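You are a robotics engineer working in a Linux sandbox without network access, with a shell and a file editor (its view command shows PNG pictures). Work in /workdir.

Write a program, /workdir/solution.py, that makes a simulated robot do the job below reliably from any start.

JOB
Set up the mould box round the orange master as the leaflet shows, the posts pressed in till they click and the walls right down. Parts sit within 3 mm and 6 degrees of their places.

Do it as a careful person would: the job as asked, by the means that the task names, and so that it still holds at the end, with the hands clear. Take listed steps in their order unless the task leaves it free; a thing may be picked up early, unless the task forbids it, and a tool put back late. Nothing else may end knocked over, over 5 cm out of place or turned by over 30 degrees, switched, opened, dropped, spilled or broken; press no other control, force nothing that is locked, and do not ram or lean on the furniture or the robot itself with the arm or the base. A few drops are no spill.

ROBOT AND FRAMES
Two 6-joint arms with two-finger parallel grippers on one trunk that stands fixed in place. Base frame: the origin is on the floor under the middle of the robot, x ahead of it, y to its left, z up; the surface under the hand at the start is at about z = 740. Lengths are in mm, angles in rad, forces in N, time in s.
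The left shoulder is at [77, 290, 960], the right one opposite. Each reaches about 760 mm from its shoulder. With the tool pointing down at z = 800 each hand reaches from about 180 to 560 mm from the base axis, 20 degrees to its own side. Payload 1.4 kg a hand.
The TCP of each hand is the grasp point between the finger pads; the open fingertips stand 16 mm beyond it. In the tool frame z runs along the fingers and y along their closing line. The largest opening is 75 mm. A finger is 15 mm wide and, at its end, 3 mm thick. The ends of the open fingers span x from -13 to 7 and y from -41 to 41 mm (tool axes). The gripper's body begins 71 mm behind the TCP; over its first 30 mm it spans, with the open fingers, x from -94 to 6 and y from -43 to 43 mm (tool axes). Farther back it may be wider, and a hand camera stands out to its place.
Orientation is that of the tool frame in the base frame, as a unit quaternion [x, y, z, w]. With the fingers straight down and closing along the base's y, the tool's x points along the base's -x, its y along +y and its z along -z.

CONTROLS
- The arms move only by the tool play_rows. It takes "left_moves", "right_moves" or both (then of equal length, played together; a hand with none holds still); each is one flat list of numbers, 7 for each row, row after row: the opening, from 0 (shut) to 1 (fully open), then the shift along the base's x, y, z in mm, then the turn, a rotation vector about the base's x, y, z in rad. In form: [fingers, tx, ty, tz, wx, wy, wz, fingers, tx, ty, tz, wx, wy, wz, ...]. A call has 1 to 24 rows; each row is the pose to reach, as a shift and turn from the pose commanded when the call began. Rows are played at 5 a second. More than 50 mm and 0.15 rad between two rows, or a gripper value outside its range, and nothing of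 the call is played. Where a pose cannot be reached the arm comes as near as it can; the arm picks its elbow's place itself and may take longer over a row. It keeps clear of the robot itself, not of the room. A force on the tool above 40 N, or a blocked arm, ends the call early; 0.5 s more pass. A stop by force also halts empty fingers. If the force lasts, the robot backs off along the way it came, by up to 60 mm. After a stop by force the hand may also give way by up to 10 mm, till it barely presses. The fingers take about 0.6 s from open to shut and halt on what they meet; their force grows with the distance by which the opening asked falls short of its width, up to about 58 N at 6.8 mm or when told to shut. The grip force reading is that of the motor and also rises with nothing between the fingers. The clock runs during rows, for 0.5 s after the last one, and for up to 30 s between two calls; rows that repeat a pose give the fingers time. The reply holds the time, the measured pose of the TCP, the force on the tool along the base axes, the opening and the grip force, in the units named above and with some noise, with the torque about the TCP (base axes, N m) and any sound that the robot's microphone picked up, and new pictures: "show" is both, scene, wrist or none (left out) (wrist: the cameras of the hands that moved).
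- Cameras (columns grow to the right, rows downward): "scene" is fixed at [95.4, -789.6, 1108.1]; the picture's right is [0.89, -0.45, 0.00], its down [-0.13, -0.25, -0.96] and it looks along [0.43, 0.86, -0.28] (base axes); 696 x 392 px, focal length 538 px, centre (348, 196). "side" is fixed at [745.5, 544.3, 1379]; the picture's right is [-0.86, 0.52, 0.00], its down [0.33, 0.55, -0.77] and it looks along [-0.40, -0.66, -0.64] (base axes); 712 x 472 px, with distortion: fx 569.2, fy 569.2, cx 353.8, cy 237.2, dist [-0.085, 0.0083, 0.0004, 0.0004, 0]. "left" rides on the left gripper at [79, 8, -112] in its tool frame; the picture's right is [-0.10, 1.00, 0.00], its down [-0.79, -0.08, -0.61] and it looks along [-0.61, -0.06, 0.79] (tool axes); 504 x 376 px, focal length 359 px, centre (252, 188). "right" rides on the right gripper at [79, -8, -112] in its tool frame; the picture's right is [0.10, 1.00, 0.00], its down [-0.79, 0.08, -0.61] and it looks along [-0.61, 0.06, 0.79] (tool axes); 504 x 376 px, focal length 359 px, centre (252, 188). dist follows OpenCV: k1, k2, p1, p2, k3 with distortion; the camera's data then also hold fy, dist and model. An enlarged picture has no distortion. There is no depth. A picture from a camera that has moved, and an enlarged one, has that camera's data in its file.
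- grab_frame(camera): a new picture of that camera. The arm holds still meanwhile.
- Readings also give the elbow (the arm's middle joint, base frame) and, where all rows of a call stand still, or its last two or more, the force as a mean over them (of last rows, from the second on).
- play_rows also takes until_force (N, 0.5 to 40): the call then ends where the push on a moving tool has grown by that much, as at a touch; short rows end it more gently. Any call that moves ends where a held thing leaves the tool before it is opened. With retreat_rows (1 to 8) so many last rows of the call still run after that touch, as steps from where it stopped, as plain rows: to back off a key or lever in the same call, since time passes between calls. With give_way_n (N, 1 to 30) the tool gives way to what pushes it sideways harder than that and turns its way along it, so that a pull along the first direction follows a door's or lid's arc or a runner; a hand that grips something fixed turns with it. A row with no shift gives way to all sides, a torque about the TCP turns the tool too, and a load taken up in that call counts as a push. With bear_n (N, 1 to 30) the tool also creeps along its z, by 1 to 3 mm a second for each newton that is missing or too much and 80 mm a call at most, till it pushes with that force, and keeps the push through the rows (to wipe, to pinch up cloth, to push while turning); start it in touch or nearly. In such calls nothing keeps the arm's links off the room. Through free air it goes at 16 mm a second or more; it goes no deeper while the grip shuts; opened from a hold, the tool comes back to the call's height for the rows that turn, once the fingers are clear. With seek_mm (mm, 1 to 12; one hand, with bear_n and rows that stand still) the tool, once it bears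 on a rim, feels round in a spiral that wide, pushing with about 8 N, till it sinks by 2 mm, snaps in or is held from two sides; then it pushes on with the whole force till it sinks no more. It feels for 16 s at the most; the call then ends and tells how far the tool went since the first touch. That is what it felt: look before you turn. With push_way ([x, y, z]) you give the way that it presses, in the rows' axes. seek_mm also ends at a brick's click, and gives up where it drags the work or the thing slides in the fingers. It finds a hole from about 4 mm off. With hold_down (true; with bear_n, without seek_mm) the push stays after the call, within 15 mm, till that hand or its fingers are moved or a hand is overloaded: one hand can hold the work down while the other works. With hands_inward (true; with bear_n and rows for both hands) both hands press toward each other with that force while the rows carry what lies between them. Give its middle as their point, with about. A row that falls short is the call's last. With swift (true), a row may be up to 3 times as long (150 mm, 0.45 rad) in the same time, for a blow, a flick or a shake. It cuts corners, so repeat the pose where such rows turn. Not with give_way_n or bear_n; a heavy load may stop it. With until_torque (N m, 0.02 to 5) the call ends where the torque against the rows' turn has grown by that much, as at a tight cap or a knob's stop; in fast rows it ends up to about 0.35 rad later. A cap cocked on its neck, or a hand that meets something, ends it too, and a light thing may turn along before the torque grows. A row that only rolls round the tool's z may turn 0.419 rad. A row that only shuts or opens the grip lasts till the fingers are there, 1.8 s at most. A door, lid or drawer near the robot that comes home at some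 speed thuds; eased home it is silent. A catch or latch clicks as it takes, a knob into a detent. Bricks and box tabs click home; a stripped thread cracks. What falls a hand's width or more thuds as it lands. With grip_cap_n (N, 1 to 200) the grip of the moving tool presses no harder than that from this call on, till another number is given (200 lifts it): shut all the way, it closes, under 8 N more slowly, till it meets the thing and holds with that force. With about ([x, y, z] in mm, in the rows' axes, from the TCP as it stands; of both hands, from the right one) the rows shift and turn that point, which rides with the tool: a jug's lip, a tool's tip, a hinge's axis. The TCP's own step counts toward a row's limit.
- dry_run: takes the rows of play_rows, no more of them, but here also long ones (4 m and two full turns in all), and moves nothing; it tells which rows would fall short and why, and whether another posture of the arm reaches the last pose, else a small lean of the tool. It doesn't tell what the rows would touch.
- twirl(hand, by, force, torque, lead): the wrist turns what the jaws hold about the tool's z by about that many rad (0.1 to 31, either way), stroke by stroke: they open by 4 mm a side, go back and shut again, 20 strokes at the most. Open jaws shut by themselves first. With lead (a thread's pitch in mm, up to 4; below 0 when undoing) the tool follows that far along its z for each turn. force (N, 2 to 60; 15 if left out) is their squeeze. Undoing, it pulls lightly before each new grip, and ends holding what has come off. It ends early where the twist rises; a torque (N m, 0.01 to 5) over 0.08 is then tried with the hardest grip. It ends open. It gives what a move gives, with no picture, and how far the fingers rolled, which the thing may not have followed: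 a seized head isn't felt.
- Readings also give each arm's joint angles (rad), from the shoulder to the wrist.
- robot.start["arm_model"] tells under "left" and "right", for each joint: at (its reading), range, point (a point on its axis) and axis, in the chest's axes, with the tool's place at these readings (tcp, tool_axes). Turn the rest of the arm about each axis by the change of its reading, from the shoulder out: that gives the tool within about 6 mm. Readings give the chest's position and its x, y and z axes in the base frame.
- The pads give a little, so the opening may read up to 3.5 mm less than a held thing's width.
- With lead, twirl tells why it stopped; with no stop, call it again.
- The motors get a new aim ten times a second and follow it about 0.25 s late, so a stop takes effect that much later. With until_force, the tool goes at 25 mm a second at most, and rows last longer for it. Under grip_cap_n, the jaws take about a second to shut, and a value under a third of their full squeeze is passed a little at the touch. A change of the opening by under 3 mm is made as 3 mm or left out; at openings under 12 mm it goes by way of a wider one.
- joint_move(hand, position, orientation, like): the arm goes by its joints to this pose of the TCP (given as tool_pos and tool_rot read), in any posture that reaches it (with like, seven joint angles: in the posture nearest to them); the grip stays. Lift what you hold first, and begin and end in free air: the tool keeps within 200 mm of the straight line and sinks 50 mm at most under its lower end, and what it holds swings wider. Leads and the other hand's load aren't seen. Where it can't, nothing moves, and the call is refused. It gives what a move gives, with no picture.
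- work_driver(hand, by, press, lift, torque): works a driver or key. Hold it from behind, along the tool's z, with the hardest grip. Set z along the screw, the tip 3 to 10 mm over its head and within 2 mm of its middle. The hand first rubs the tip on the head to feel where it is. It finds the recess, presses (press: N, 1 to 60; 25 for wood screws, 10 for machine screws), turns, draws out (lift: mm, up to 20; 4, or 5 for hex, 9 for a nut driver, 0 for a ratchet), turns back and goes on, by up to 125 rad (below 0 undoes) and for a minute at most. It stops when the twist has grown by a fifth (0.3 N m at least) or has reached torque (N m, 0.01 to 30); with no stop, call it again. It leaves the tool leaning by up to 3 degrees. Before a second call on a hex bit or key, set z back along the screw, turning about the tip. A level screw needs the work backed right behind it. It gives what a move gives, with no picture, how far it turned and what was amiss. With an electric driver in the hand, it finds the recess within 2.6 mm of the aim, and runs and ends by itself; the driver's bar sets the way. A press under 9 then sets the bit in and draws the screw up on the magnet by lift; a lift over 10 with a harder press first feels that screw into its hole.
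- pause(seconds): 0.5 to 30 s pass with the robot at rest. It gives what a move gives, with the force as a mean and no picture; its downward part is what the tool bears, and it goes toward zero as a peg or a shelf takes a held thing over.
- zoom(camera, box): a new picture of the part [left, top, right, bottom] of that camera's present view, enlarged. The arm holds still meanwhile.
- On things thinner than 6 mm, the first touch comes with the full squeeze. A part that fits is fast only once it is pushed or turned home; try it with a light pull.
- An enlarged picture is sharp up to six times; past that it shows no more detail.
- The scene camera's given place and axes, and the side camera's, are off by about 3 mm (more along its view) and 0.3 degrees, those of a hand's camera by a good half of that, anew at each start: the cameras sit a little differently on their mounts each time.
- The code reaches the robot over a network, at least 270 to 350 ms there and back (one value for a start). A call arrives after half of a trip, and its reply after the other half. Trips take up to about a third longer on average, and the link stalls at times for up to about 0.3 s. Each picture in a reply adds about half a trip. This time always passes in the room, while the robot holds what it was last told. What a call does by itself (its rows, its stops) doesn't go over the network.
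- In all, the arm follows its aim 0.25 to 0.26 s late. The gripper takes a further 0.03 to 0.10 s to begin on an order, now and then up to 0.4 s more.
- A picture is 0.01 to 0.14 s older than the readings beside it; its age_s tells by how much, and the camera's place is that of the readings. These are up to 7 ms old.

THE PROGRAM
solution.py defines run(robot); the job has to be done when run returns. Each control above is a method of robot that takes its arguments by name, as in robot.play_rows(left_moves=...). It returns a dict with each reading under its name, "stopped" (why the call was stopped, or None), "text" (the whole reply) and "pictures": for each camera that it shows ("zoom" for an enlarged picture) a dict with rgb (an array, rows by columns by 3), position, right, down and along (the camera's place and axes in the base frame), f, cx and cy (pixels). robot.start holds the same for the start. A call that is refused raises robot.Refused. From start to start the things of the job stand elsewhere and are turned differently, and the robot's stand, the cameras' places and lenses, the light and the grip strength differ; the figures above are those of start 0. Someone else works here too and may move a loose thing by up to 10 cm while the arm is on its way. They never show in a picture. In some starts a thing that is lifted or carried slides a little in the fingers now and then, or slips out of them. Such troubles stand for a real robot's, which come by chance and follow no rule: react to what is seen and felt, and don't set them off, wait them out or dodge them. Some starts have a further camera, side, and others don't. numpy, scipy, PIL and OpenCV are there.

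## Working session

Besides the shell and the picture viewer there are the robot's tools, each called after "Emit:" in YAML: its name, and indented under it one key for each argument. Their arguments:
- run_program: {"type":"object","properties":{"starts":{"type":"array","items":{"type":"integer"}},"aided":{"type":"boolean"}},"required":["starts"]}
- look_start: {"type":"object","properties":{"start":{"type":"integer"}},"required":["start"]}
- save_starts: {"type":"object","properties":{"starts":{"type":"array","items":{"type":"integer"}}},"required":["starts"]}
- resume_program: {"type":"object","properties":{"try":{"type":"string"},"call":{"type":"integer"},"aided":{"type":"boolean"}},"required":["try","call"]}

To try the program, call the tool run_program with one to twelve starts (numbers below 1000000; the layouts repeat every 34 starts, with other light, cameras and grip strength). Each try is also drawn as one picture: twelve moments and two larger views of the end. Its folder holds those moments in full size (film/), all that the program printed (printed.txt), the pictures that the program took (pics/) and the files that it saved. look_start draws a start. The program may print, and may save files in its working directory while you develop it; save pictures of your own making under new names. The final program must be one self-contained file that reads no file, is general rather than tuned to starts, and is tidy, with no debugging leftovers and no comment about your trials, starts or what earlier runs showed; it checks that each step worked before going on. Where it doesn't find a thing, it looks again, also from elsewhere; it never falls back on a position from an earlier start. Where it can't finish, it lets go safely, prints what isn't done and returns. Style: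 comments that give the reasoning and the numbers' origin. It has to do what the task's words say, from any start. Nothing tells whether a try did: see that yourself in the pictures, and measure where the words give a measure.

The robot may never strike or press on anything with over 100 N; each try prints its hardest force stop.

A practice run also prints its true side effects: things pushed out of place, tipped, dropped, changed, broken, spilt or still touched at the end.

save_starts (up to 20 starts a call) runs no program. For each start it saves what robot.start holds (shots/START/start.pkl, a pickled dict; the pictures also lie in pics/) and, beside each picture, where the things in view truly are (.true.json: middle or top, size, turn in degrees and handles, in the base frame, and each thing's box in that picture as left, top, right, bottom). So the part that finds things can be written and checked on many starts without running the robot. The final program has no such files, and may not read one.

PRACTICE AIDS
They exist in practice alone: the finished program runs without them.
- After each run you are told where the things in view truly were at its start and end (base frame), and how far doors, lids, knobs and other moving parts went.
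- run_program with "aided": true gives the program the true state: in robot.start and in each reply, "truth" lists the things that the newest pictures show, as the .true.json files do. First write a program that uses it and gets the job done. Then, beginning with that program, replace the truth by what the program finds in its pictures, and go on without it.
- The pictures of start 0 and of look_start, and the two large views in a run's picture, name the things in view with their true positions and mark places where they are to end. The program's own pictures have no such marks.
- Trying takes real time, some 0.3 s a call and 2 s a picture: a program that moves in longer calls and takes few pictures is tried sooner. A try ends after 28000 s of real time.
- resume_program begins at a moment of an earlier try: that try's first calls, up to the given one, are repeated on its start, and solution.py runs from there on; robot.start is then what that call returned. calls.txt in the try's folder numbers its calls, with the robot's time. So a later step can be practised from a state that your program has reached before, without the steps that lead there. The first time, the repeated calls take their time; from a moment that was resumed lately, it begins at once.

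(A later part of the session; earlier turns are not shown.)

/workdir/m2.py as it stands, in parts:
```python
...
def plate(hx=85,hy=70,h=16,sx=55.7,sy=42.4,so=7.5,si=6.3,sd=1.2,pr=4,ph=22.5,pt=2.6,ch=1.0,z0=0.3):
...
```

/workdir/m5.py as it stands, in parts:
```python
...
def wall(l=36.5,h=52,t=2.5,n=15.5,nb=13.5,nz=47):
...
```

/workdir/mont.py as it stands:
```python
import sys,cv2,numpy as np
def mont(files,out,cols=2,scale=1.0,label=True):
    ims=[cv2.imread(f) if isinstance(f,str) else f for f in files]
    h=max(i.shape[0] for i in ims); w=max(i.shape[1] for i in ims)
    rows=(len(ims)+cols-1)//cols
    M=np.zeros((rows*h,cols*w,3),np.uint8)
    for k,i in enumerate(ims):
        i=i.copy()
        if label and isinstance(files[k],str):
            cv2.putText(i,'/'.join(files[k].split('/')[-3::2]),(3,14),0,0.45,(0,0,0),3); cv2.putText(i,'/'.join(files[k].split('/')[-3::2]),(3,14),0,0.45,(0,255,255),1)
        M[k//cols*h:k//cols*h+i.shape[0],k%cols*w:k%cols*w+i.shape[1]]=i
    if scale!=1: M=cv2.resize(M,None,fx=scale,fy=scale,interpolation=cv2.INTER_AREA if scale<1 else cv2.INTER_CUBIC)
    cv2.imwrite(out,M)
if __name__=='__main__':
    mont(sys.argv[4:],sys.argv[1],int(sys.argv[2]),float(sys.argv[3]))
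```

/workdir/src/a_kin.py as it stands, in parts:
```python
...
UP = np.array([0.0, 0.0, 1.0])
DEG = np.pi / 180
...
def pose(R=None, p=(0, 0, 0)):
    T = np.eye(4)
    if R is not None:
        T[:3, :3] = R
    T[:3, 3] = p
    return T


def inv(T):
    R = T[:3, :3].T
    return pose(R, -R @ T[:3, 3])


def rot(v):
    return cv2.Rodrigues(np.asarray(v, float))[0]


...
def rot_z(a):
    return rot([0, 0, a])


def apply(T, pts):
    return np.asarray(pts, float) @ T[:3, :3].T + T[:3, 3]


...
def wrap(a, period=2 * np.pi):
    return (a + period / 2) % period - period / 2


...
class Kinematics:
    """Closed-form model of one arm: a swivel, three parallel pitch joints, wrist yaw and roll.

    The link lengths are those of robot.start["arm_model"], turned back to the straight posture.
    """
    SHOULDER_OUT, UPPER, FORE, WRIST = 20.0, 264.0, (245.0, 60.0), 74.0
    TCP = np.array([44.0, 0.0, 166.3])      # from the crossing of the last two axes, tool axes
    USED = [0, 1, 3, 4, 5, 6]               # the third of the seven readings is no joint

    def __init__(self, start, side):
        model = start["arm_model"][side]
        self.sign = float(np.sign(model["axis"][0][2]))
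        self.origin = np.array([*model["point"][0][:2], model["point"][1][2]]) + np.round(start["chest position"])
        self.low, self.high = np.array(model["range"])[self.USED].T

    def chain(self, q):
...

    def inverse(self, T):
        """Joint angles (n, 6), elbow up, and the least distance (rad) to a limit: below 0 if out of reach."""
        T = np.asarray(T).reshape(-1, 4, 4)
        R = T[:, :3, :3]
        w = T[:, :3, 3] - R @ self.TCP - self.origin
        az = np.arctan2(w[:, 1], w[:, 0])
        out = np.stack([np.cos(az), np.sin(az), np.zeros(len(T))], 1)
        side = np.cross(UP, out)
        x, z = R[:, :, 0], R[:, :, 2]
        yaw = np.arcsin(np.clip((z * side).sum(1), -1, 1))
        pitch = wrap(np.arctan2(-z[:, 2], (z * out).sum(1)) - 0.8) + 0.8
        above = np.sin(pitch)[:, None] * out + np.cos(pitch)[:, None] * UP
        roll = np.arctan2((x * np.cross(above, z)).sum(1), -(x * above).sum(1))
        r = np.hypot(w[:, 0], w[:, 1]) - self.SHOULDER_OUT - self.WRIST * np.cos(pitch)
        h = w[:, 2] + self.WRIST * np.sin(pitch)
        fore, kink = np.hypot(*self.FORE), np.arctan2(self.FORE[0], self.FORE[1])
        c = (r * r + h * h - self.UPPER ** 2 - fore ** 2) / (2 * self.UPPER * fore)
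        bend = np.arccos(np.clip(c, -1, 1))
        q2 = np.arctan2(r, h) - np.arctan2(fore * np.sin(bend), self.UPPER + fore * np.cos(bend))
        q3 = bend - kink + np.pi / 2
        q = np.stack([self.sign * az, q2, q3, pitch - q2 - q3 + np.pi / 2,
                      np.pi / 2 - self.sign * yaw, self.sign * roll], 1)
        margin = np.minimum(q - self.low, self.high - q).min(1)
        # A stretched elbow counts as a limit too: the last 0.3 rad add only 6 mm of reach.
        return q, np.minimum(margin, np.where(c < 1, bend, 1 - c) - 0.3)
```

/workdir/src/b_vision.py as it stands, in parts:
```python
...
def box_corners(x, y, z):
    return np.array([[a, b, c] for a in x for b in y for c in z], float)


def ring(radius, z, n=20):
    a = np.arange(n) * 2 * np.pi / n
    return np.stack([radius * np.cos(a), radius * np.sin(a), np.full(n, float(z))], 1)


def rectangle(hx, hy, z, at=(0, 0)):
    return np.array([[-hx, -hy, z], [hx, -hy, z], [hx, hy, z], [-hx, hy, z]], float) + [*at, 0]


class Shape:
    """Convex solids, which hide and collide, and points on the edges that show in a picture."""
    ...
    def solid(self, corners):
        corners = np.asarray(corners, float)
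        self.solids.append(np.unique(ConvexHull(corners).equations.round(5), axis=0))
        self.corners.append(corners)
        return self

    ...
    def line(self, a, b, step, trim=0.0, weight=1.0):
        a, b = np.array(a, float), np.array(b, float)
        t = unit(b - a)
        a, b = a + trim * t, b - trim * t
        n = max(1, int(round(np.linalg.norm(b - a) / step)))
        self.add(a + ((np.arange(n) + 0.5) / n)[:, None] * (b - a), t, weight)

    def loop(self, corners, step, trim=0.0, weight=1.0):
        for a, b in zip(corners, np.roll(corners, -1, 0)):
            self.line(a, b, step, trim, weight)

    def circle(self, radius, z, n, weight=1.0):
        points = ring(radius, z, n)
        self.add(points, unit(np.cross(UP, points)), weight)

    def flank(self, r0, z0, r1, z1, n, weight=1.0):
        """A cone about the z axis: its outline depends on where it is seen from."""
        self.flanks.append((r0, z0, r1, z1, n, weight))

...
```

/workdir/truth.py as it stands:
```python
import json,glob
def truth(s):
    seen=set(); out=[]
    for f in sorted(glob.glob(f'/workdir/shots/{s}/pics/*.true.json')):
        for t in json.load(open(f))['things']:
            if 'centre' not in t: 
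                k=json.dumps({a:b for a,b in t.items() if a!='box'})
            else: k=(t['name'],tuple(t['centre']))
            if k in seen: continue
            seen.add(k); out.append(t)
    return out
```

View /workdir/pics/a.png

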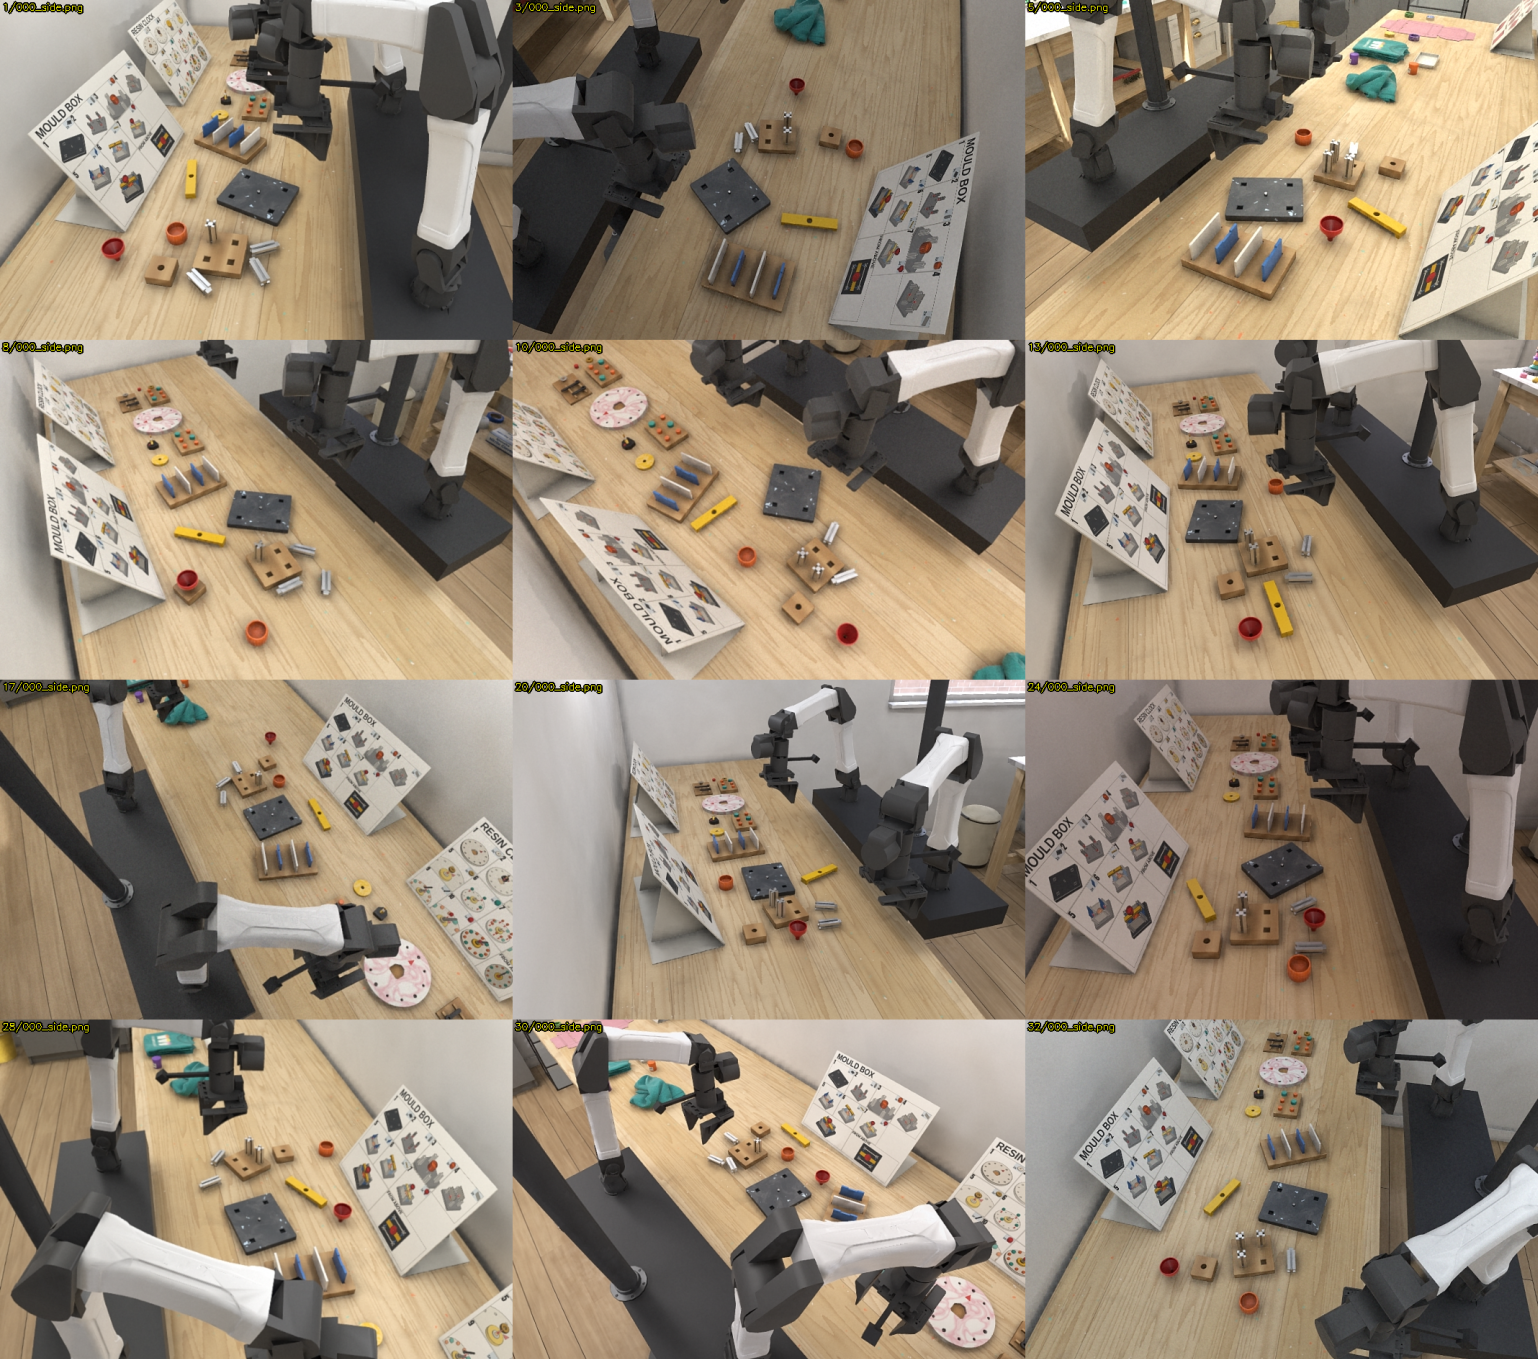

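```bash
cd /workdir && python3 - <<'E'
import re
s=open('src/a_kin.py').read()
a=s.index('    def inverse(self, T):')
s=s[:a]+'''    def inverse(self, T):
        """Joint angles (n, 6), elbow up, and the least distance (rad) to a limit: below 0 if out of reach.

        For a pose out of reach the angles are those of a near pose within the limits.
        """
        T = np.asarray(T).reshape(-1, 4, 4)
        R = T[:, :3, :3]
        w = T[:, :3, 3] - R @ self.TCP - self.origin
        az = np.arctan2(w[:, 1], w[:, 0])
        out = np.stack([np.cos(az), np.sin(az), np.zeros(len(T))], 1)
        side = np.cross(UP, out)
        x, z = R[:, :, 0], R[:, :, 2]
        yaw = np.arcsin(np.clip((z * side).sum(1), -1, 1))
        pitch = wrap(np.arctan2(-z[:, 2], (z * out).sum(1)) - 0.8) + 0.8
        above = np.sin(pitch)[:, None] * out + np.cos(pitch)[:, None] * UP
        roll = np.arctan2((x * np.cross(above, z)).sum(1), -(x * above).sum(1))
        r = np.hypot(w[:, 0], w[:, 1]) - self.SHOULDER_OUT - self.WRIST * np.cos(pitch)
        h = w[:, 2] + self.WRIST * np.sin(pitch)
        fore, kink = np.hypot(*self.FORE), np.arctan2(self.FORE[0], self.FORE[1])
        c = (r * r + h * h - self.UPPER ** 2 - fore ** 2) / (2 * self.UPPER * fore)
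        spare = np.where(c < 1, np.arccos(np.clip(c, -1, 1)), 1 - c) - self.LEAST_BEND
        bend = np.maximum(spare, 0) + self.LEAST_BEND
        q2 = np.arctan2(r, h) - np.arctan2(fore * np.sin(bend), self.UPPER + fore * np.cos(bend))
        q3 = bend - kink + np.pi / 2
        q = np.stack([self.sign * az, q2, q3, pitch - q2 - q3 + np.pi / 2,
                      np.pi / 2 - self.sign * yaw, self.sign * roll], 1)
        margin = np.minimum(np.minimum(q - self.low, self.high - q).min(1), spare)
        return np.clip(q, self.low, self.high), margin
'''
s=s.replace('''    USED = [0, 1, 3, 4, 5, 6] ''','''    LEAST_BEND = 0.4                        # a straighter elbow adds 10 mm of reach and steers badly
    USED = [0, 1, 3, 4, 5, 6] ''')
open('src/a_kin.py','w').write(s)
E
cat > src/c_parts.py <<'E'


# ---------------------------------------------------------------- the things of the job (sizes in mm)

TABLE = 740.0
PLATE_TOP, HOLDER_TOP = 16.0, 20.0
SOCKETS = [(x, y) for x in (-55, 55) for y in (-42, 42)]
HOLDER_SOCKETS = [(x, y) for x in (-26, 26) for y in (-26, 26)]


def add_sockets(shape, places, z):
    for at in places:
        shape.loop(rectangle(7.4, 7.4, z, at), 4, 1.5, 0.5)
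        shape.loop(rectangle(6.2, 6.2, z - 1.25, at), 3, 1.5)


def slab(hx, hy, top):
    """A block with rounded corners and a 1 mm chamfer round its top."""
    shape = Shape().solid(np.vstack([rectangle(hx, hy, 0), rectangle(hx, hy, top - 1.5)]))
    shape.loop(rectangle(hx, hy, top - 1), 7, 7, 0.5)
    shape.loop(rectangle(hx - 1, hy - 1, top), 7, 7, 0.5)
    shape.loop(rectangle(hx, hy, 0.3), 7, 7)
    return shape


def plate_shape():
    shape = slab(85, 70, PLATE_TOP)
    add_sockets(shape, SOCKETS, PLATE_TOP)
    shape.circle(2.75, 24, 6)
    shape.flank(4, 17, 4, 21.5, 2)
    return shape


def post_holder_shape():
    shape = slab(52, 52, HOLDER_TOP)
    add_sockets(shape, HOLDER_SOCKETS, HOLDER_TOP)
    return shape


def funnel_holder_shape():
    shape = slab(28, 28, 24)
    shape.circle(6.2, 22.7, 12)
    return shape


def post_shape():
    """Origin at the shoulder: a core with four corner bars, tapered on top, and the tenon below."""
    shape = Shape().solid(box_corners((-5, 5), (-5, 5), (0, 54)))
    shape.solid(np.vstack([rectangle(6, 6, 0), rectangle(6, 6, -8), rectangle(5, 5, -9)]))
    for k in range(4):
        R = rot_z(k * np.pi / 2)
        low, mid, top = (np.array([[s, s, z], [10, s, z], [10, 10, z], [s, 10, z]]) @ R.T
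                         for s, z in ((2.85, 0), (2.85, 53), (4.45, 56)))
        shape.solid(np.vstack([low, mid, top]))
        shape.loop(top, 2, 0.7)
        shape.line(low[2], top[2], 4, 1)
        for i in (1, 3):
            shape.line(low[i], mid[i], 4, 1, 0.7)
            shape.line(low[i], low[2], 2, 0.7)
        shape.line(R @ [6, 6, 0], R @ [6, 6, -8], 2.3, 0.7)
        shape.line(R @ [5, -2.85, 54], R @ [5, 2.85, 54], 2.2, 0.7, 0.7)
    shape.loop(rectangle(5, 5, -9), 2, 0.7, 0.7)
    shape.loop(rectangle(6, 6, -8), 2.2, 0.7, 0.7)
    return shape


def wall_shape(half, notch):
    """Origin in the middle of the lower edge; x runs along the wall."""
    rim = [(half, 0), (half, 52), *notch, *[(-x, z) for x, z in notch[::-1]], (-half, 52), (-half, 0)]
    shape = Shape().solid(box_corners((-half, half), (-2.5, 2.5), (0, min(z for _, z in rim[1:-1]))))
    for sign in (-1, 1):
        if notch:
            shape.solid([[sign * x, y, z] for x, z in rim[:4] for y in (-2.5, 2.5)])
        shape.loop(np.array([[x, sign * 2.5, z] for x, z in rim]), 3.5, 0.7)
    for x, z in rim:
        shape.line([x, -2.5, z], [x, 2.5, z], 1.2, 0.7)
    return shape


def bridge_shape():
    """Origin on the ground between the feet; the bar spans z 9 to 18."""
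    shape = Shape().solid(box_corners((-69, 69), (-13, 13), (9, 17.5)))
    shape.loop(rectangle(68.8, 12.8, 17.7), 3.5, 1)
    for sign in (-1, 1):
        foot = [(58.1, 9), (61.1, 0), (69, 0), (69, 17.5)]
        shape.solid([[sign * x, y, z] for x, z in foot for y in (-13, 13)])
        shape.line([-58, sign * 13, 9], [58, sign * 13, 9], 4, 1)
        shape.line([sign * 69, -13, 0], [sign * 69, 13, 0], 3, 1)
        for (x0, z0), (x1, z1) in zip(foot, foot[1:]):
            for y in (-13, 13):
                shape.line([sign * x0, y, z0], [sign * x1, y, z1], 2.5, 0.7)
    shape.circle(7.5, 18, 12, 0.5)
    shape.circle(6.2, 16.7, 16)
    return shape


def funnel_shape():
    """Origin at the tip of the spout."""
    shape = Shape().solid(np.vstack([ring(24, 46, 32), ring(24, 35, 32), ring(10.4, 16.7, 32), ring(10.4, 15, 32)]))
    shape.solid(np.vstack([ring(5.75, 15), ring(5.75, 0)]))
    shape.circle(24, 46, 36)
    shape.circle(22.1, 46, 36, 0.7)
    shape.circle(24, 35, 30, 0.5)
    shape.circle(10.4, 15, 18, 0.7)
    shape.circle(5.6, 0.3, 14)
    shape.flank(24, 35, 24, 46, 3)
    shape.flank(10.4, 16.7, 24, 35, 6)
    shape.flank(5.75, 1, 5.75, 15, 4)
    return shape


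def master_shape():
    shape = Shape().solid(np.vstack([ring(23.3, 1, 32), ring(23.3, 30, 32), ring(21.8, 32, 32)]))
    shape.circle(21.8, 32, 36)
    shape.circle(19.2, 32, 36)
    shape.circle(23.3, 1, 36, 0.5)
    shape.flank(23.3, 2, 23.3, 29, 7)
    return shape


def hold(tip, tilt, lean=0.0):
    """Tool pose in a part's axes: the fingers close along y and end at `tip`.

    A tilt (degrees) above 0 lowers the hand's camera; a lean sets the pads askew on the part.
    """
    R = rot([lean * DEG, 0, 0]) @ rot([0, -tilt * DEG, 0]) @ np.diag([-1.0, 1, -1])
    return pose(R, tip - R @ [1, 0, 16])


class Kind:
    """A kind of thing: its looks, its like turns about z, the ways it rests and the ways to hold it."""

    def __init__(self, name, shape, colour, turns, rests, grips=()):
        self.name, self.shape, self.colour = name, shape, colour
        self.turns = np.array([pose(rot_z(2 * np.pi * k / turns)) for k in range(turns)])
        self.round = turns > 4
        self.corners = np.vstack(shape.corners)
        self.middle = (self.corners.min(0) + self.corners.max(0)) / 2
        self.bulk = Shape().solid(self.corners)
        self.rests = [pose(R, [0, 0, TABLE + (-(self.corners @ R[2]).min() if z is None else z)]) for R, z in rests]
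        self.holds = np.array([T for T, _, _ in grips])
        self.widths = np.array([width for _, width, _ in grips])
        self.costs = np.array([cost for _, _, cost in grips])


def post_grips():
    grips = [(hold([0, 0, 32], tilt), 20, abs(tilt) / 40) for tilt in (0, 12, 24, 36, 48, -12, -24)]
    # Held at about 50 degrees, a post can be both taken off the table and stood up.
    grips += [(hold([2.5, 0, z], -tilt), 20, 1.5) for tilt in (42, 48, 54) for z in (36, 42)]
    # From straight above, a lying post can only be laid elsewhere: by its sides or by its ends.
    grips += [(hold([2.5, 0, z], tilt), 20, 1.5) for tilt in (-70, -90, -110) for z in (14, 28, 42)]
    across = pose(rot([np.pi / 2, 0, 0]), [0, 0, 23.5])
    return grips + [(across @ hold([0, 0, -3], 0), 65, 2.5)]


def wall_grips():
    return [(hold([x, 0, 33], tilt, lean), 5, abs(tilt) / 40 + abs(x) / 30 + (lean / 3) ** 2)
            for tilt in (0, 12, 24, 36, 48, 58, -12, -24) for x in (-10, 0, 10) for lean in (0, -3, 3)]


def bridge_grips():
    return [(hold([x, 0, 7], tilt, lean), 26, abs(tilt) / 40 + abs(x) / 30 + abs(lean) / 3)
            for tilt in (0, 15, 30, 42, 52, -15) for x in (0, -22, 22) for lean in (0, -8, 8, -16, 16)]


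def cup_grips(width, z):
    """The fingertips pass the axis by 6 mm, so that the pads' faces hold the widest part."""
    return [(hold([1 + 6 * np.sin(tilt * DEG), 0, z], tilt), width, abs(tilt - 10) / 40)
            for tilt in (0, 10, 20, 30, 40, 50, 58, -12)]


LEVEL, ON_SIDE = np.eye(3), rot([0, np.pi / 2, 0])
PLATE = Kind("base plate", plate_shape(), "dark", 2, [(LEVEL, 0)])
POST = Kind("post", post_shape(), "metal", 4, [(LEVEL, HOLDER_TOP), (ON_SIDE, None)], post_grips())
MASTER = Kind("master", master_shape(), "orange", 24, [(LEVEL, 0)], cup_grips(46.6, 14))
WHITE = Kind("white wall", wall_shape(49.5, []), "white", 2, [(LEVEL, 8)], wall_grips())
BLUE = Kind("blue wall", wall_shape(36.5, [(15.1, 52), (13.7, 48)]), "blue", 2, [(LEVEL, 8)], wall_grips())
BRIDGE = Kind("bridge", bridge_shape(), "yellow", 2, [(LEVEL, 0)], bridge_grips())
FUNNEL = Kind("funnel", funnel_shape(), "red", 24, [(LEVEL, 0), (LEVEL, 9)], cup_grips(48, 29))
POST_HOLDER = Kind("post holder", post_holder_shape(), "brown", 4, [(LEVEL, 0)])
WALL_HOLDER = Kind("wall holder", slab(58, 96, HOLDER_TOP), "brown", 2, [(LEVEL, 0)])
FUNNEL_HOLDER = Kind("funnel holder", funnel_holder_shape(), "brown", 4, [(LEVEL, 0)])

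# The leaflet's steps in their order, with the parts' places in the plate's axes.
STEPS = [(POST, [pose(None, [x, y, PLATE_TOP]) for x, y in SOCKETS]),
         (MASTER, [pose(None, [0, 0, PLATE_TOP])]),
         (WHITE, [pose(None, [0, y, PLATE_TOP]) for y in (-42, 42)]),
         (BLUE, [pose(rot_z(np.pi / 2), [x, 0, PLATE_TOP]) for x in (-55, 55)]),
         (BRIDGE, [pose(None, [0, 0, PLATE_TOP + 39])]),
         (FUNNEL, [pose(None, [0, 0, PLATE_TOP + 42])])]


class Thing:
    def __init__(self, kind, T):
        self.kind, self.T = kind, T
        self.place = None               # its place in the plate's axes, once it is built in

    @property
    def middle(self):
        return apply(self.T, self.kind.middle)


# ---------------------------------------------------------------- the hand (tool axes)

def hand_solids(width):
    """Corners of the convex pieces of the hand at this opening."""
    sections = [[(6.5, 2.5, 16), (-4.5, 2.5, 16)], [(6.5, 6, 0), (-20, 4, 0)], [(6.5, 13, -22), (-42, 7, -22)],
                [(6.5, 18, -35), (-60, 10, -35)], [(6.5, 22, -48), (-93, 12, -48)], [(6.5, 23, -72), (-93, 23, -72)]]
    solids = [np.array([[x, sign * (width / 2 + y * outer), z] for x, y, z in a + b for outer in (0, 1)])
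              for a, b in zip(sections, sections[1:]) for sign in (-1, 1)]
    solids.append(box_corners((-94, 7), (-43, 43), (-100, -62)))
    solids.append(np.vstack([ring(31, z, 8) for z in (-100, -200)]) + [-44, 0, 0])
    solids.append(box_corners((72, 102), (-22, 22), (-137, -107)))      # the camera, on either hand
    solids.append(box_corners((-15, 72), (-13, 13), (-132, -120)))      # its stalk
    return solids


@lru_cache(None)
def hand_shape(width):
    shape = Shape()
    for corners in hand_solids(width)[:11]:
        shape.solid(corners)
    return shape


@lru_cache(None)
def hand_points(width):
    """Points on the hand's edges and across its faces, and the room that each should keep."""
    points = []
    for corners in hand_solids(width):
        step = 4 if corners[:, 2].max() > -30 else 9
        for face in ConvexHull(corners).simplices:
            for a, b in zip(corners[face], corners[np.roll(face, 1)]):
                points.append(np.linspace(a, b, 2 + int(np.linalg.norm(b - a) / step)))
    points = np.unique(np.vstack(points).round(1), axis=0)
    # Errors of the tool's angle count the more the farther a point is from the fingertips.
    return points, np.minimum(np.linalg.norm(points - [0, 0, 16], axis=1) / 30, 4)
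E
sed -i '1s/^/from functools import lru_cache\n\n/' src/a_kin.py
cat > src/d_plan.py <<'E'


# ---------------------------------------------------------------- where the hand fits

ROOM = 10.0         # more room than this makes no difference
PLAYS = (9, 4)      # gap between each open finger and the part: as wanted, and in a tight spot


def clearance(tools, width, things, extra=None):
    """For each tool pose the least room (mm) between the hand, with `extra` points, and things or furniture."""
    points, keep_off = hand_points(int(width))
    if extra is not None:
        points, keep_off = np.vstack([points, extra]), np.r_[keep_off, np.full(len(extra), 4.0)]
    top = max([TABLE] + [apply(thing.T, thing.kind.corners)[:, 2].max() for thing in things]) + ROOM
    room = np.full(len(tools), ROOM)
    for first in range(0, len(tools), 200):
        some = tools[first:first + 200]
        world = (points @ some[:, :3, :3].transpose(0, 2, 1) + some[:, None, :3, 3]).astype(np.float32)
        x, z = world[:, :, 0], world[:, :, 2]
        # The robot's platform ends at x 160, z 890; the leaflet leans back from x 680 at the nearest.
        furniture = np.minimum(np.maximum(x - 175, z - 905), 700 + np.maximum(z - 800, 0) * 0.5 - x + 200 * (z < 830))
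        least = (np.minimum(z - TABLE, furniture) - keep_off).min(1)
        which, point = np.nonzero((z < top) & (least > -ROOM)[:, None])
        low = world[which, point]
        for thing in things:
            reach = np.linalg.norm(thing.kind.corners - thing.kind.middle, axis=1).max() + ROOM
            near = ((low - thing.middle.astype(np.float32)) ** 2).sum(1) < reach ** 2
            if near.any():
                distance = thing.kind.bulk.distance(apply(inv(thing.T), low[near]))
                np.minimum.at(least, which[near], distance - keep_off[point[near]])
        room[first:first + 200] = np.minimum(least, ROOM)
    return room


def tool_costs(arm, tools, width, things, rise):
    """How awkward each tool pose is (inf: impossible), and the opening to use; it must rise straight by `rise`."""
    raised = tools.copy()
    raised[:, 2, 3] += rise
    q, margin = arm.solve(tools)
    margin = np.minimum(margin, arm.solve(raised)[1])
    # Past 60 degrees the wrist's yaw nears the posture where pitch and roll are one axis.
    able = np.flatnonzero((margin > 0.03) & (tools[:, 2, 2] < -0.4) & (np.abs(q[:, 4] - np.pi / 2) < 1.1))
    costs, openings = np.full(len(tools), np.inf), np.zeros(len(tools))
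    for play, extra in zip(PLAYS, (0, 1)):
        opening = min(width + 2 * play, 75)
        room = clearance(tools[able], opening, things)
        cost = np.where(room > 1, extra + 4 / np.maximum(room, 1) + 0.12 / np.minimum(margin[able], 0.5), np.inf)
        better = cost < costs[able]
        costs[able[better]], openings[able[better]] = cost[better], opening
        able = able[room < ROOM / 2]
    return costs, openings


def grip_costs(arm, kind, poses, things, rise, wanted=None):
    """For each of the part's poses and each way to hold it: the cost, tool pose and opening of its best like turn."""
    tools = np.asarray(poses)[:, None, None] @ kind.turns[None, None] @ kind.holds[None, :, None]
    costs, openings = np.full(tools.shape[:3], np.inf), np.zeros(tools.shape[:3])
    for width in np.unique(kind.widths):
        some = (kind.widths == width) & (True if wanted is None else wanted)
        if some.any():
            found = tool_costs(arm, tools[:, some].reshape(-1, 4, 4), width, things, rise)
            costs[:, some], openings[:, some] = (a.reshape(len(tools), -1, len(kind.turns)) for a in found)
    i, j = np.indices(costs.shape[:2])
    best = costs.argmin(2)
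    return costs[i, j, best], tools[i, j, best], openings[i, j, best]
E
cat > feas.py <<'E'
from dev import *
from truth import truth
st=pickle.load(open('shots/0/start.pkl','rb'))
class A:
    def __init__(s,side): s.side=side; s.K=Kinematics(st,side); s.solve=s.K.inverse
arms=[A('left'),A('right')]
KN={'mould base plate':PLATE,'fluted master model':MASTER,'long white wall':WHITE,'notched blue wall':BLUE,'yellow bridge bar':BRIDGE,'red pouring funnel':FUNNEL,'slotted corner post':POST,'post holder':POST_HOLDER,'wall holder':WALL_HOLDER,'funnel holder':FUNNEL_HOLDER}
def true_things(L,flip=0):
    out=[]
    for t in L:
        k=KN.get(t['name'])
        if k is None: continue
        R=rot_z(t['yaw']*DEG); c=np.array(t['centre'],float)
        if k is POST and t['tilt']>45: R=R@rot_z(flip*np.pi)@ON_SIDE
        m=k.middle if k is not PLATE else np.array([0,0,12.])
        if k in (POST_HOLDER,WALL_HOLDER,FUNNEL_HOLDER,MASTER,BRIDGE): T=pose(R,[c[0],c[1],t['foot_top_z'][0]])
        else: T=pose(R,c-R@m)
        out.append(Thing(k,T))
    W=[t for t in out if t.kind in (WHITE,BLUE)]
    if len(W)==4 and not any(t.kind is WALL_HOLDER for t in out):
        c=np.mean([w.T[:3,3] for w in W],0); out.append(Thing(WALL_HOLDER,pose(W[0].T[:3,:3],[c[0],c[1],740])))
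    return out
if __name__=='__main__':
  print(len(hand_points(38)[0]))
  RISE={POST:22,MASTER:18,WHITE:62,BLUE:62,BRIDGE:20,FUNNEL:25}
  for s in range(34):
    t0=time.time()
    things=true_things(truth(s),s%2); plate=[t for t in things if t.kind is PLATE][0]; msg=[]
    for kind,places in STEPS:
        places=list(places); parts=[t for t in things if t.kind is kind]
        parts.sort(key=lambda t:t.T[2,2])
        for p in parts:
            others=[t for t in things if t is not p]; best=(np.inf,); pk=pl=np.inf
            for a in arms:
                c0=grip_costs(a,kind,[p.T],others,18)[0][0]+kind.costs
                c1=grip_costs(a,kind,[plate.T@P for P in places],others,RISE[kind])[0]
                pk=min(pk,c0.min()); pl=min(pl,(c1+kind.costs).min())
                c=c0+c1; i,j=np.unravel_index(c.argmin(),c.shape)
                if c[i,j]<best[0]: best=(c[i,j],a.side,i,j)
            tag=kind.name[:2]+('L' if p.T[2,2]<.5 else '')
            msg.append(tag+(':%.0f%s'%(best[0],best[1][0]) if best[0]<np.inf else ':[%.0f|%.0f]'%(pk,pl)))
            P=places.pop(best[2] if best[0]<np.inf else 0); p.T=plate.T@P
    print(s,np.round(plate.T[:2,3]),' '.join(msg),'%.0fs'%(time.time()-t0),flush=True)
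E
timeout 550 python3 feas.py
```

```text
1560
0 [461. -51.] poL:[5|1] poL:[2|1] po:2l po:2r ma:2r wh:2r wh:2r bl:2r bl:2r br:12r fu:2l 1s
1 [397.  -4.] poL:[inf|1] poL:[inf|1] poL:[inf|1] po:1l ma:2l wh:2r wh:2r bl:2r bl:2r br:6l fu:2l 1s
2 [454.  16.] poL:3l poL:4l po:1l po:2l ma:2l wh:2r wh:3r bl:2r bl:[inf|1] br:12l fu:2l 0s
3 [402.   6.] poL:[inf|1] poL:4l po:2l po:2l ma:3l wh:2r wh:2r bl:2r bl:4r br:[inf|1] fu:1l 1s
4 [468.  41.] poL:4l poL:[2|1] po:2l po:2l ma:2l wh:2r wh:3r bl:2r bl:7r br:3l fu:2l 0s
5 [340. -98.] poL:3l po:1l po:2l po:2l ma:2l wh:2r wh:2r bl:2r bl:2r br:5r fu:1r 1s
6 [481.  24.] poL:4r po:1l po:2l po:2l ma:2l wh:2r wh:3l bl:2r bl:3l br:4r fu:2l 1s
7 [361.  34.] poL:4l poL:[3|1] poL:[inf|1] po:1l ma:2l wh:2r wh:2r bl:2r bl:2r br:2l fu:2l 1s
8 [391.   7.] poL:[2|1] poL:[4|1] poL:[inf|1] po:2l ma:2l wh:2r wh:2r bl:2r bl:[inf|1] br:3l fu:2l 1s
9 [431.  63.] poL:[2|1] poL:6l po:1l po:1l ma:2l wh:2r wh:3r bl:2r bl:3r br:7l fu:1l 1s
10 [338. -34.] poL:[inf|1] poL:[2|1] po:1l po:1l ma:2l wh:2r wh:3r bl:2r bl:[inf|1] br:2r fu:1l 1s
11 [426.  35.] poL:3l poL:5l poL:[2|1] po:2l ma:2l wh:2r wh:3r bl:2r bl:[inf|1] br:[inf|1] fu:2l 1s
12 [461. -16.] poL:[3|1] poL:[2|1] po:1l po:2l ma:[2|1] wh:2r wh:2r bl:2r bl:3r br:[inf|1] fu:2l 0s
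13 [560. -39.] poL:[2|1] poL:[2|1] po:2l po:2l ma:2r wh:3r wh:3r bl:2r bl:5r br:[1|2] fu:2l 0s
14 [390.  48.] poL:[3|1] poL:[2|1] poL:[3|1] po:1l ma:2l wh:2r wh:2r bl:2r bl:3r br:[inf|1] fu:1l 1s
15 [366.   9.] poL:[3|1] poL:[2|1] po:1l po:1l ma:2l wh:2r wh:2r bl:2r bl:2r br:4r fu:3l 0s
16 [491.  58.] poL:[inf|1] poL:[2|1] poL:[2|1] po:2l ma:2l wh:3r wh:3r bl:2r bl:[1|1] br:[inf|1] fu:2l 0s
17 [506. 110.] poL:3l poL:3l poL:4l po:2l ma:2l wh:2l wh:3r bl:2l bl:[1|3] br:[inf|1] fu:2l 0s
18 [349.   4.] poL:[2|1] poL:[2|1] po:1l po:2l ma:2l wh:2r wh:2r bl:2r bl:2r br:3l fu:2l 1s
19 [369. -19.] poL:[3|1] po:1l po:1l po:2l ma:2l wh:2r wh:2r bl:2r bl:2r br:6r fu:2l 1s
20 [469.  10.] poL:[2|1] poL:[2|1] po:2l po:2l ma:2r wh:2r wh:3r bl:2r bl:[inf|1] br:3l fu:2l 1s
21 [392.  46.] poL:[3|1] poL:3l po:1l po:1l ma:2l wh:2r wh:3l bl:2r bl:2r br:[inf|1] fu:1l 1s
22 [479.  19.] poL:4r poL:3l po:2l po:2l ma:[inf|1] wh:2r wh:3r bl:2r bl:4r br:[inf|1] fu:2l 0s
23 [362.  40.] poL:[2|1] poL:[2|1] po:1l po:1l ma:2l wh:2r wh:2r bl:2r bl:3r br:3r fu:2r 1s
24 [407. -43.] poL:[3|1] poL:4r po:1l po:2l ma:2l wh:2r wh:2r bl:2r bl:2r br:4l fu:2l 1s
25 [387. -17.] poL:[2|1] po:1l po:1l po:2l ma:3l wh:2r wh:2r bl:2r bl:2r br:3r fu:1l 1s
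26 [377. -11.] poL:[2|1] poL:4r poL:[3|1] po:1l ma:2l wh:2r wh:2r bl:2r bl:3r br:3l fu:2l 1s
27 [464. -45.] poL:[4|1] poL:3r poL:4l po:2l ma:[2|1] wh:2r wh:3r bl:2r bl:2r br:[inf|1] fu:2l 0s
28 [427. 101.] poL:[2|1] poL:[inf|1] po:1l po:2l ma:[inf|1] wh:2r wh:4l bl:2r bl:4r br:3l fu:2l 0s
29 [433. -61.] poL:3r poL:[2|1] poL:[3|1] po:2l ma:2l wh:2r wh:2r bl:2r bl:2r br:[inf|1] fu:2r 0s
30 [466.  34.] poL:3l poL:[2|1] poL:10l po:2l ma:2l wh:2r wh:5r bl:2r bl:[inf|2] br:[inf|1] fu:2r 0s
31 [426. -47.] poL:3r po:1l po:2l po:2l ma:2l wh:2r wh:2r bl:2r bl:2r br:3r fu:2l 1s
32 [472.  73.] poL:[2|1] po:2l po:2l po:2l ma:2l wh:2r wh:5l bl:2r bl:[inf|2] br:[inf|1] fu:[inf|1] 0s
33 [377.  20.] poL:[5|1] poL:[2|1] poL:[2|1] po:1l ma:2r wh:2r wh:2r bl:2r bl:2r br:[inf|1] fu:2l 1s
```

```bash
cd /workdir && cat > maps.py <<'E'
from feas import *
def mapimg(things,sc=0.55,label=''):
    im=np.full((int(620*sc),int(900*sc),3),255,np.uint8)
    f=lambda p:np.c_[(520-p[:,1])*sc,(800-p[:,0])*sc]
    col={'dark':(60,60,60),'metal':(170,170,170),'orange':(0,130,255),'white':(200,200,200),'blue':(200,80,0),'yellow':(0,220,240),'red':(0,0,220),'brown':(110,160,200)}
    for t in sorted(things,key=lambda t:t.middle[2]):
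        p=f(apply(t.T,t.kind.corners)); cv2.fillConvexPoly(im,cv2.convexHull(np.round(p*16).astype(np.int32)),col[t.kind.colour],cv2.LINE_AA,4)
    for y in (-300,300):
        for r in (520,):cv2.circle(im,tuple(f(np.array([[60,y,0.]]))[0].astype(int)),int(r*sc),(0,160,0),1)
    cv2.putText(im,label,(5,20),0,0.7,(0,0,0),2)
    return im
if __name__=='__main__':
    S=[1,3,7,8,10,11,12,14,16,17,21,22,27,28,29,30,32,33]
    mont([mapimg(true_things(truth(s),s%2),0.55,str(s)) for s in S],'pics/a.png',3)
E
python3 maps.py; python3 - <<'E'
import sys; sys.path.insert(0,'/workdir')
from truth import truth
for s in (1,22,32,28):
    print([ (t['name'][:12],t['centre'],t['yaw'],t['tilt']) for t in truth(s) if any(k in t['name'] for k in('post','master','funnel','bridge'))])
E
```

```text
[('fluted maste', [564.0, 156.0, 756.0], 128.0, 0), ('yellow bridg', [585.0, -41.0, 749.0], -76.0, 0), ('red pouring ', [677.0, 235.0, 763.0], 45.0, 0), ('slotted corn', [366.0, 222.0, 750.0], 125.0, 90), ('slotted corn', [360.0, 163.0, 750.0], 147.0, 90), ('slotted corn', [479.0, 270.0, 750.0], 139.0, 90), ('slotted corn', [478.0, 164.0, 783.0], -90.0, 0), ('post holder', [452.0, 190.0, 750.0], -90.0, 0)]
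[('fluted maste', [624.0, -27.0, 756.0], -173.0, 0), ('yellow bridg', [643.0, 134.0, 749.0], 85.0, 0), ('red pouring ', [263.0, 165.0, 763.0], -13.0, 0), ('slotted corn', [360.0, 263.0, 750.0], 101.0, 90), ('slotted corn', [349.0, 95.0, 750.0], -113.0, 90), ('slotted corn', [484.0, 258.0, 783.0], -84.0, 0), ('slotted corn', [489.0, 207.0, 783.0], -84.0, 0), ('post holder', [461.0, 230.0, 750.0], -84.0, 0)]
[('fluted maste', [533.0, 375.0, 756.0], -111.0, 0), ('yellow bridg', [682.0, 74.0, 749.0], -114.0, 0), ('red pouring ', [744.0, 330.0, 763.0], 121.0, 0), ('slotted corn', [453.0, 240.0, 750.0], -79.0, 90), ('slotted corn', [537.0, 214.0, 783.0], -72.0, 0), ('slotted corn', [570.0, 280.0, 783.0], -72.0, 0), ('slotted corn', [586.0, 230.0, 783.0], -72.0, 0), ('post holder', [553.0, 247.0, 750.0], -72.0, 0)]
[('fluted maste', [703.0, 342.0, 756.0], -66.0, 0), ('yellow bridg', [582.0, 181.0, 749.0], -60.0, 0), ('red pouring ', [642.0, 61.0, 763.0], -140.0, 0), ('slotted corn', [369.0, 387.0, 750.0], 50.0, 90), ('slotted corn', [323.0, 278.0, 750.0], -163.0, 90), ('slotted corn', [462.0, 373.0, 783.0], -67.0, 0), ('slotted corn', [482.0, 325.0, 783.0], -67.0, 0)]
```

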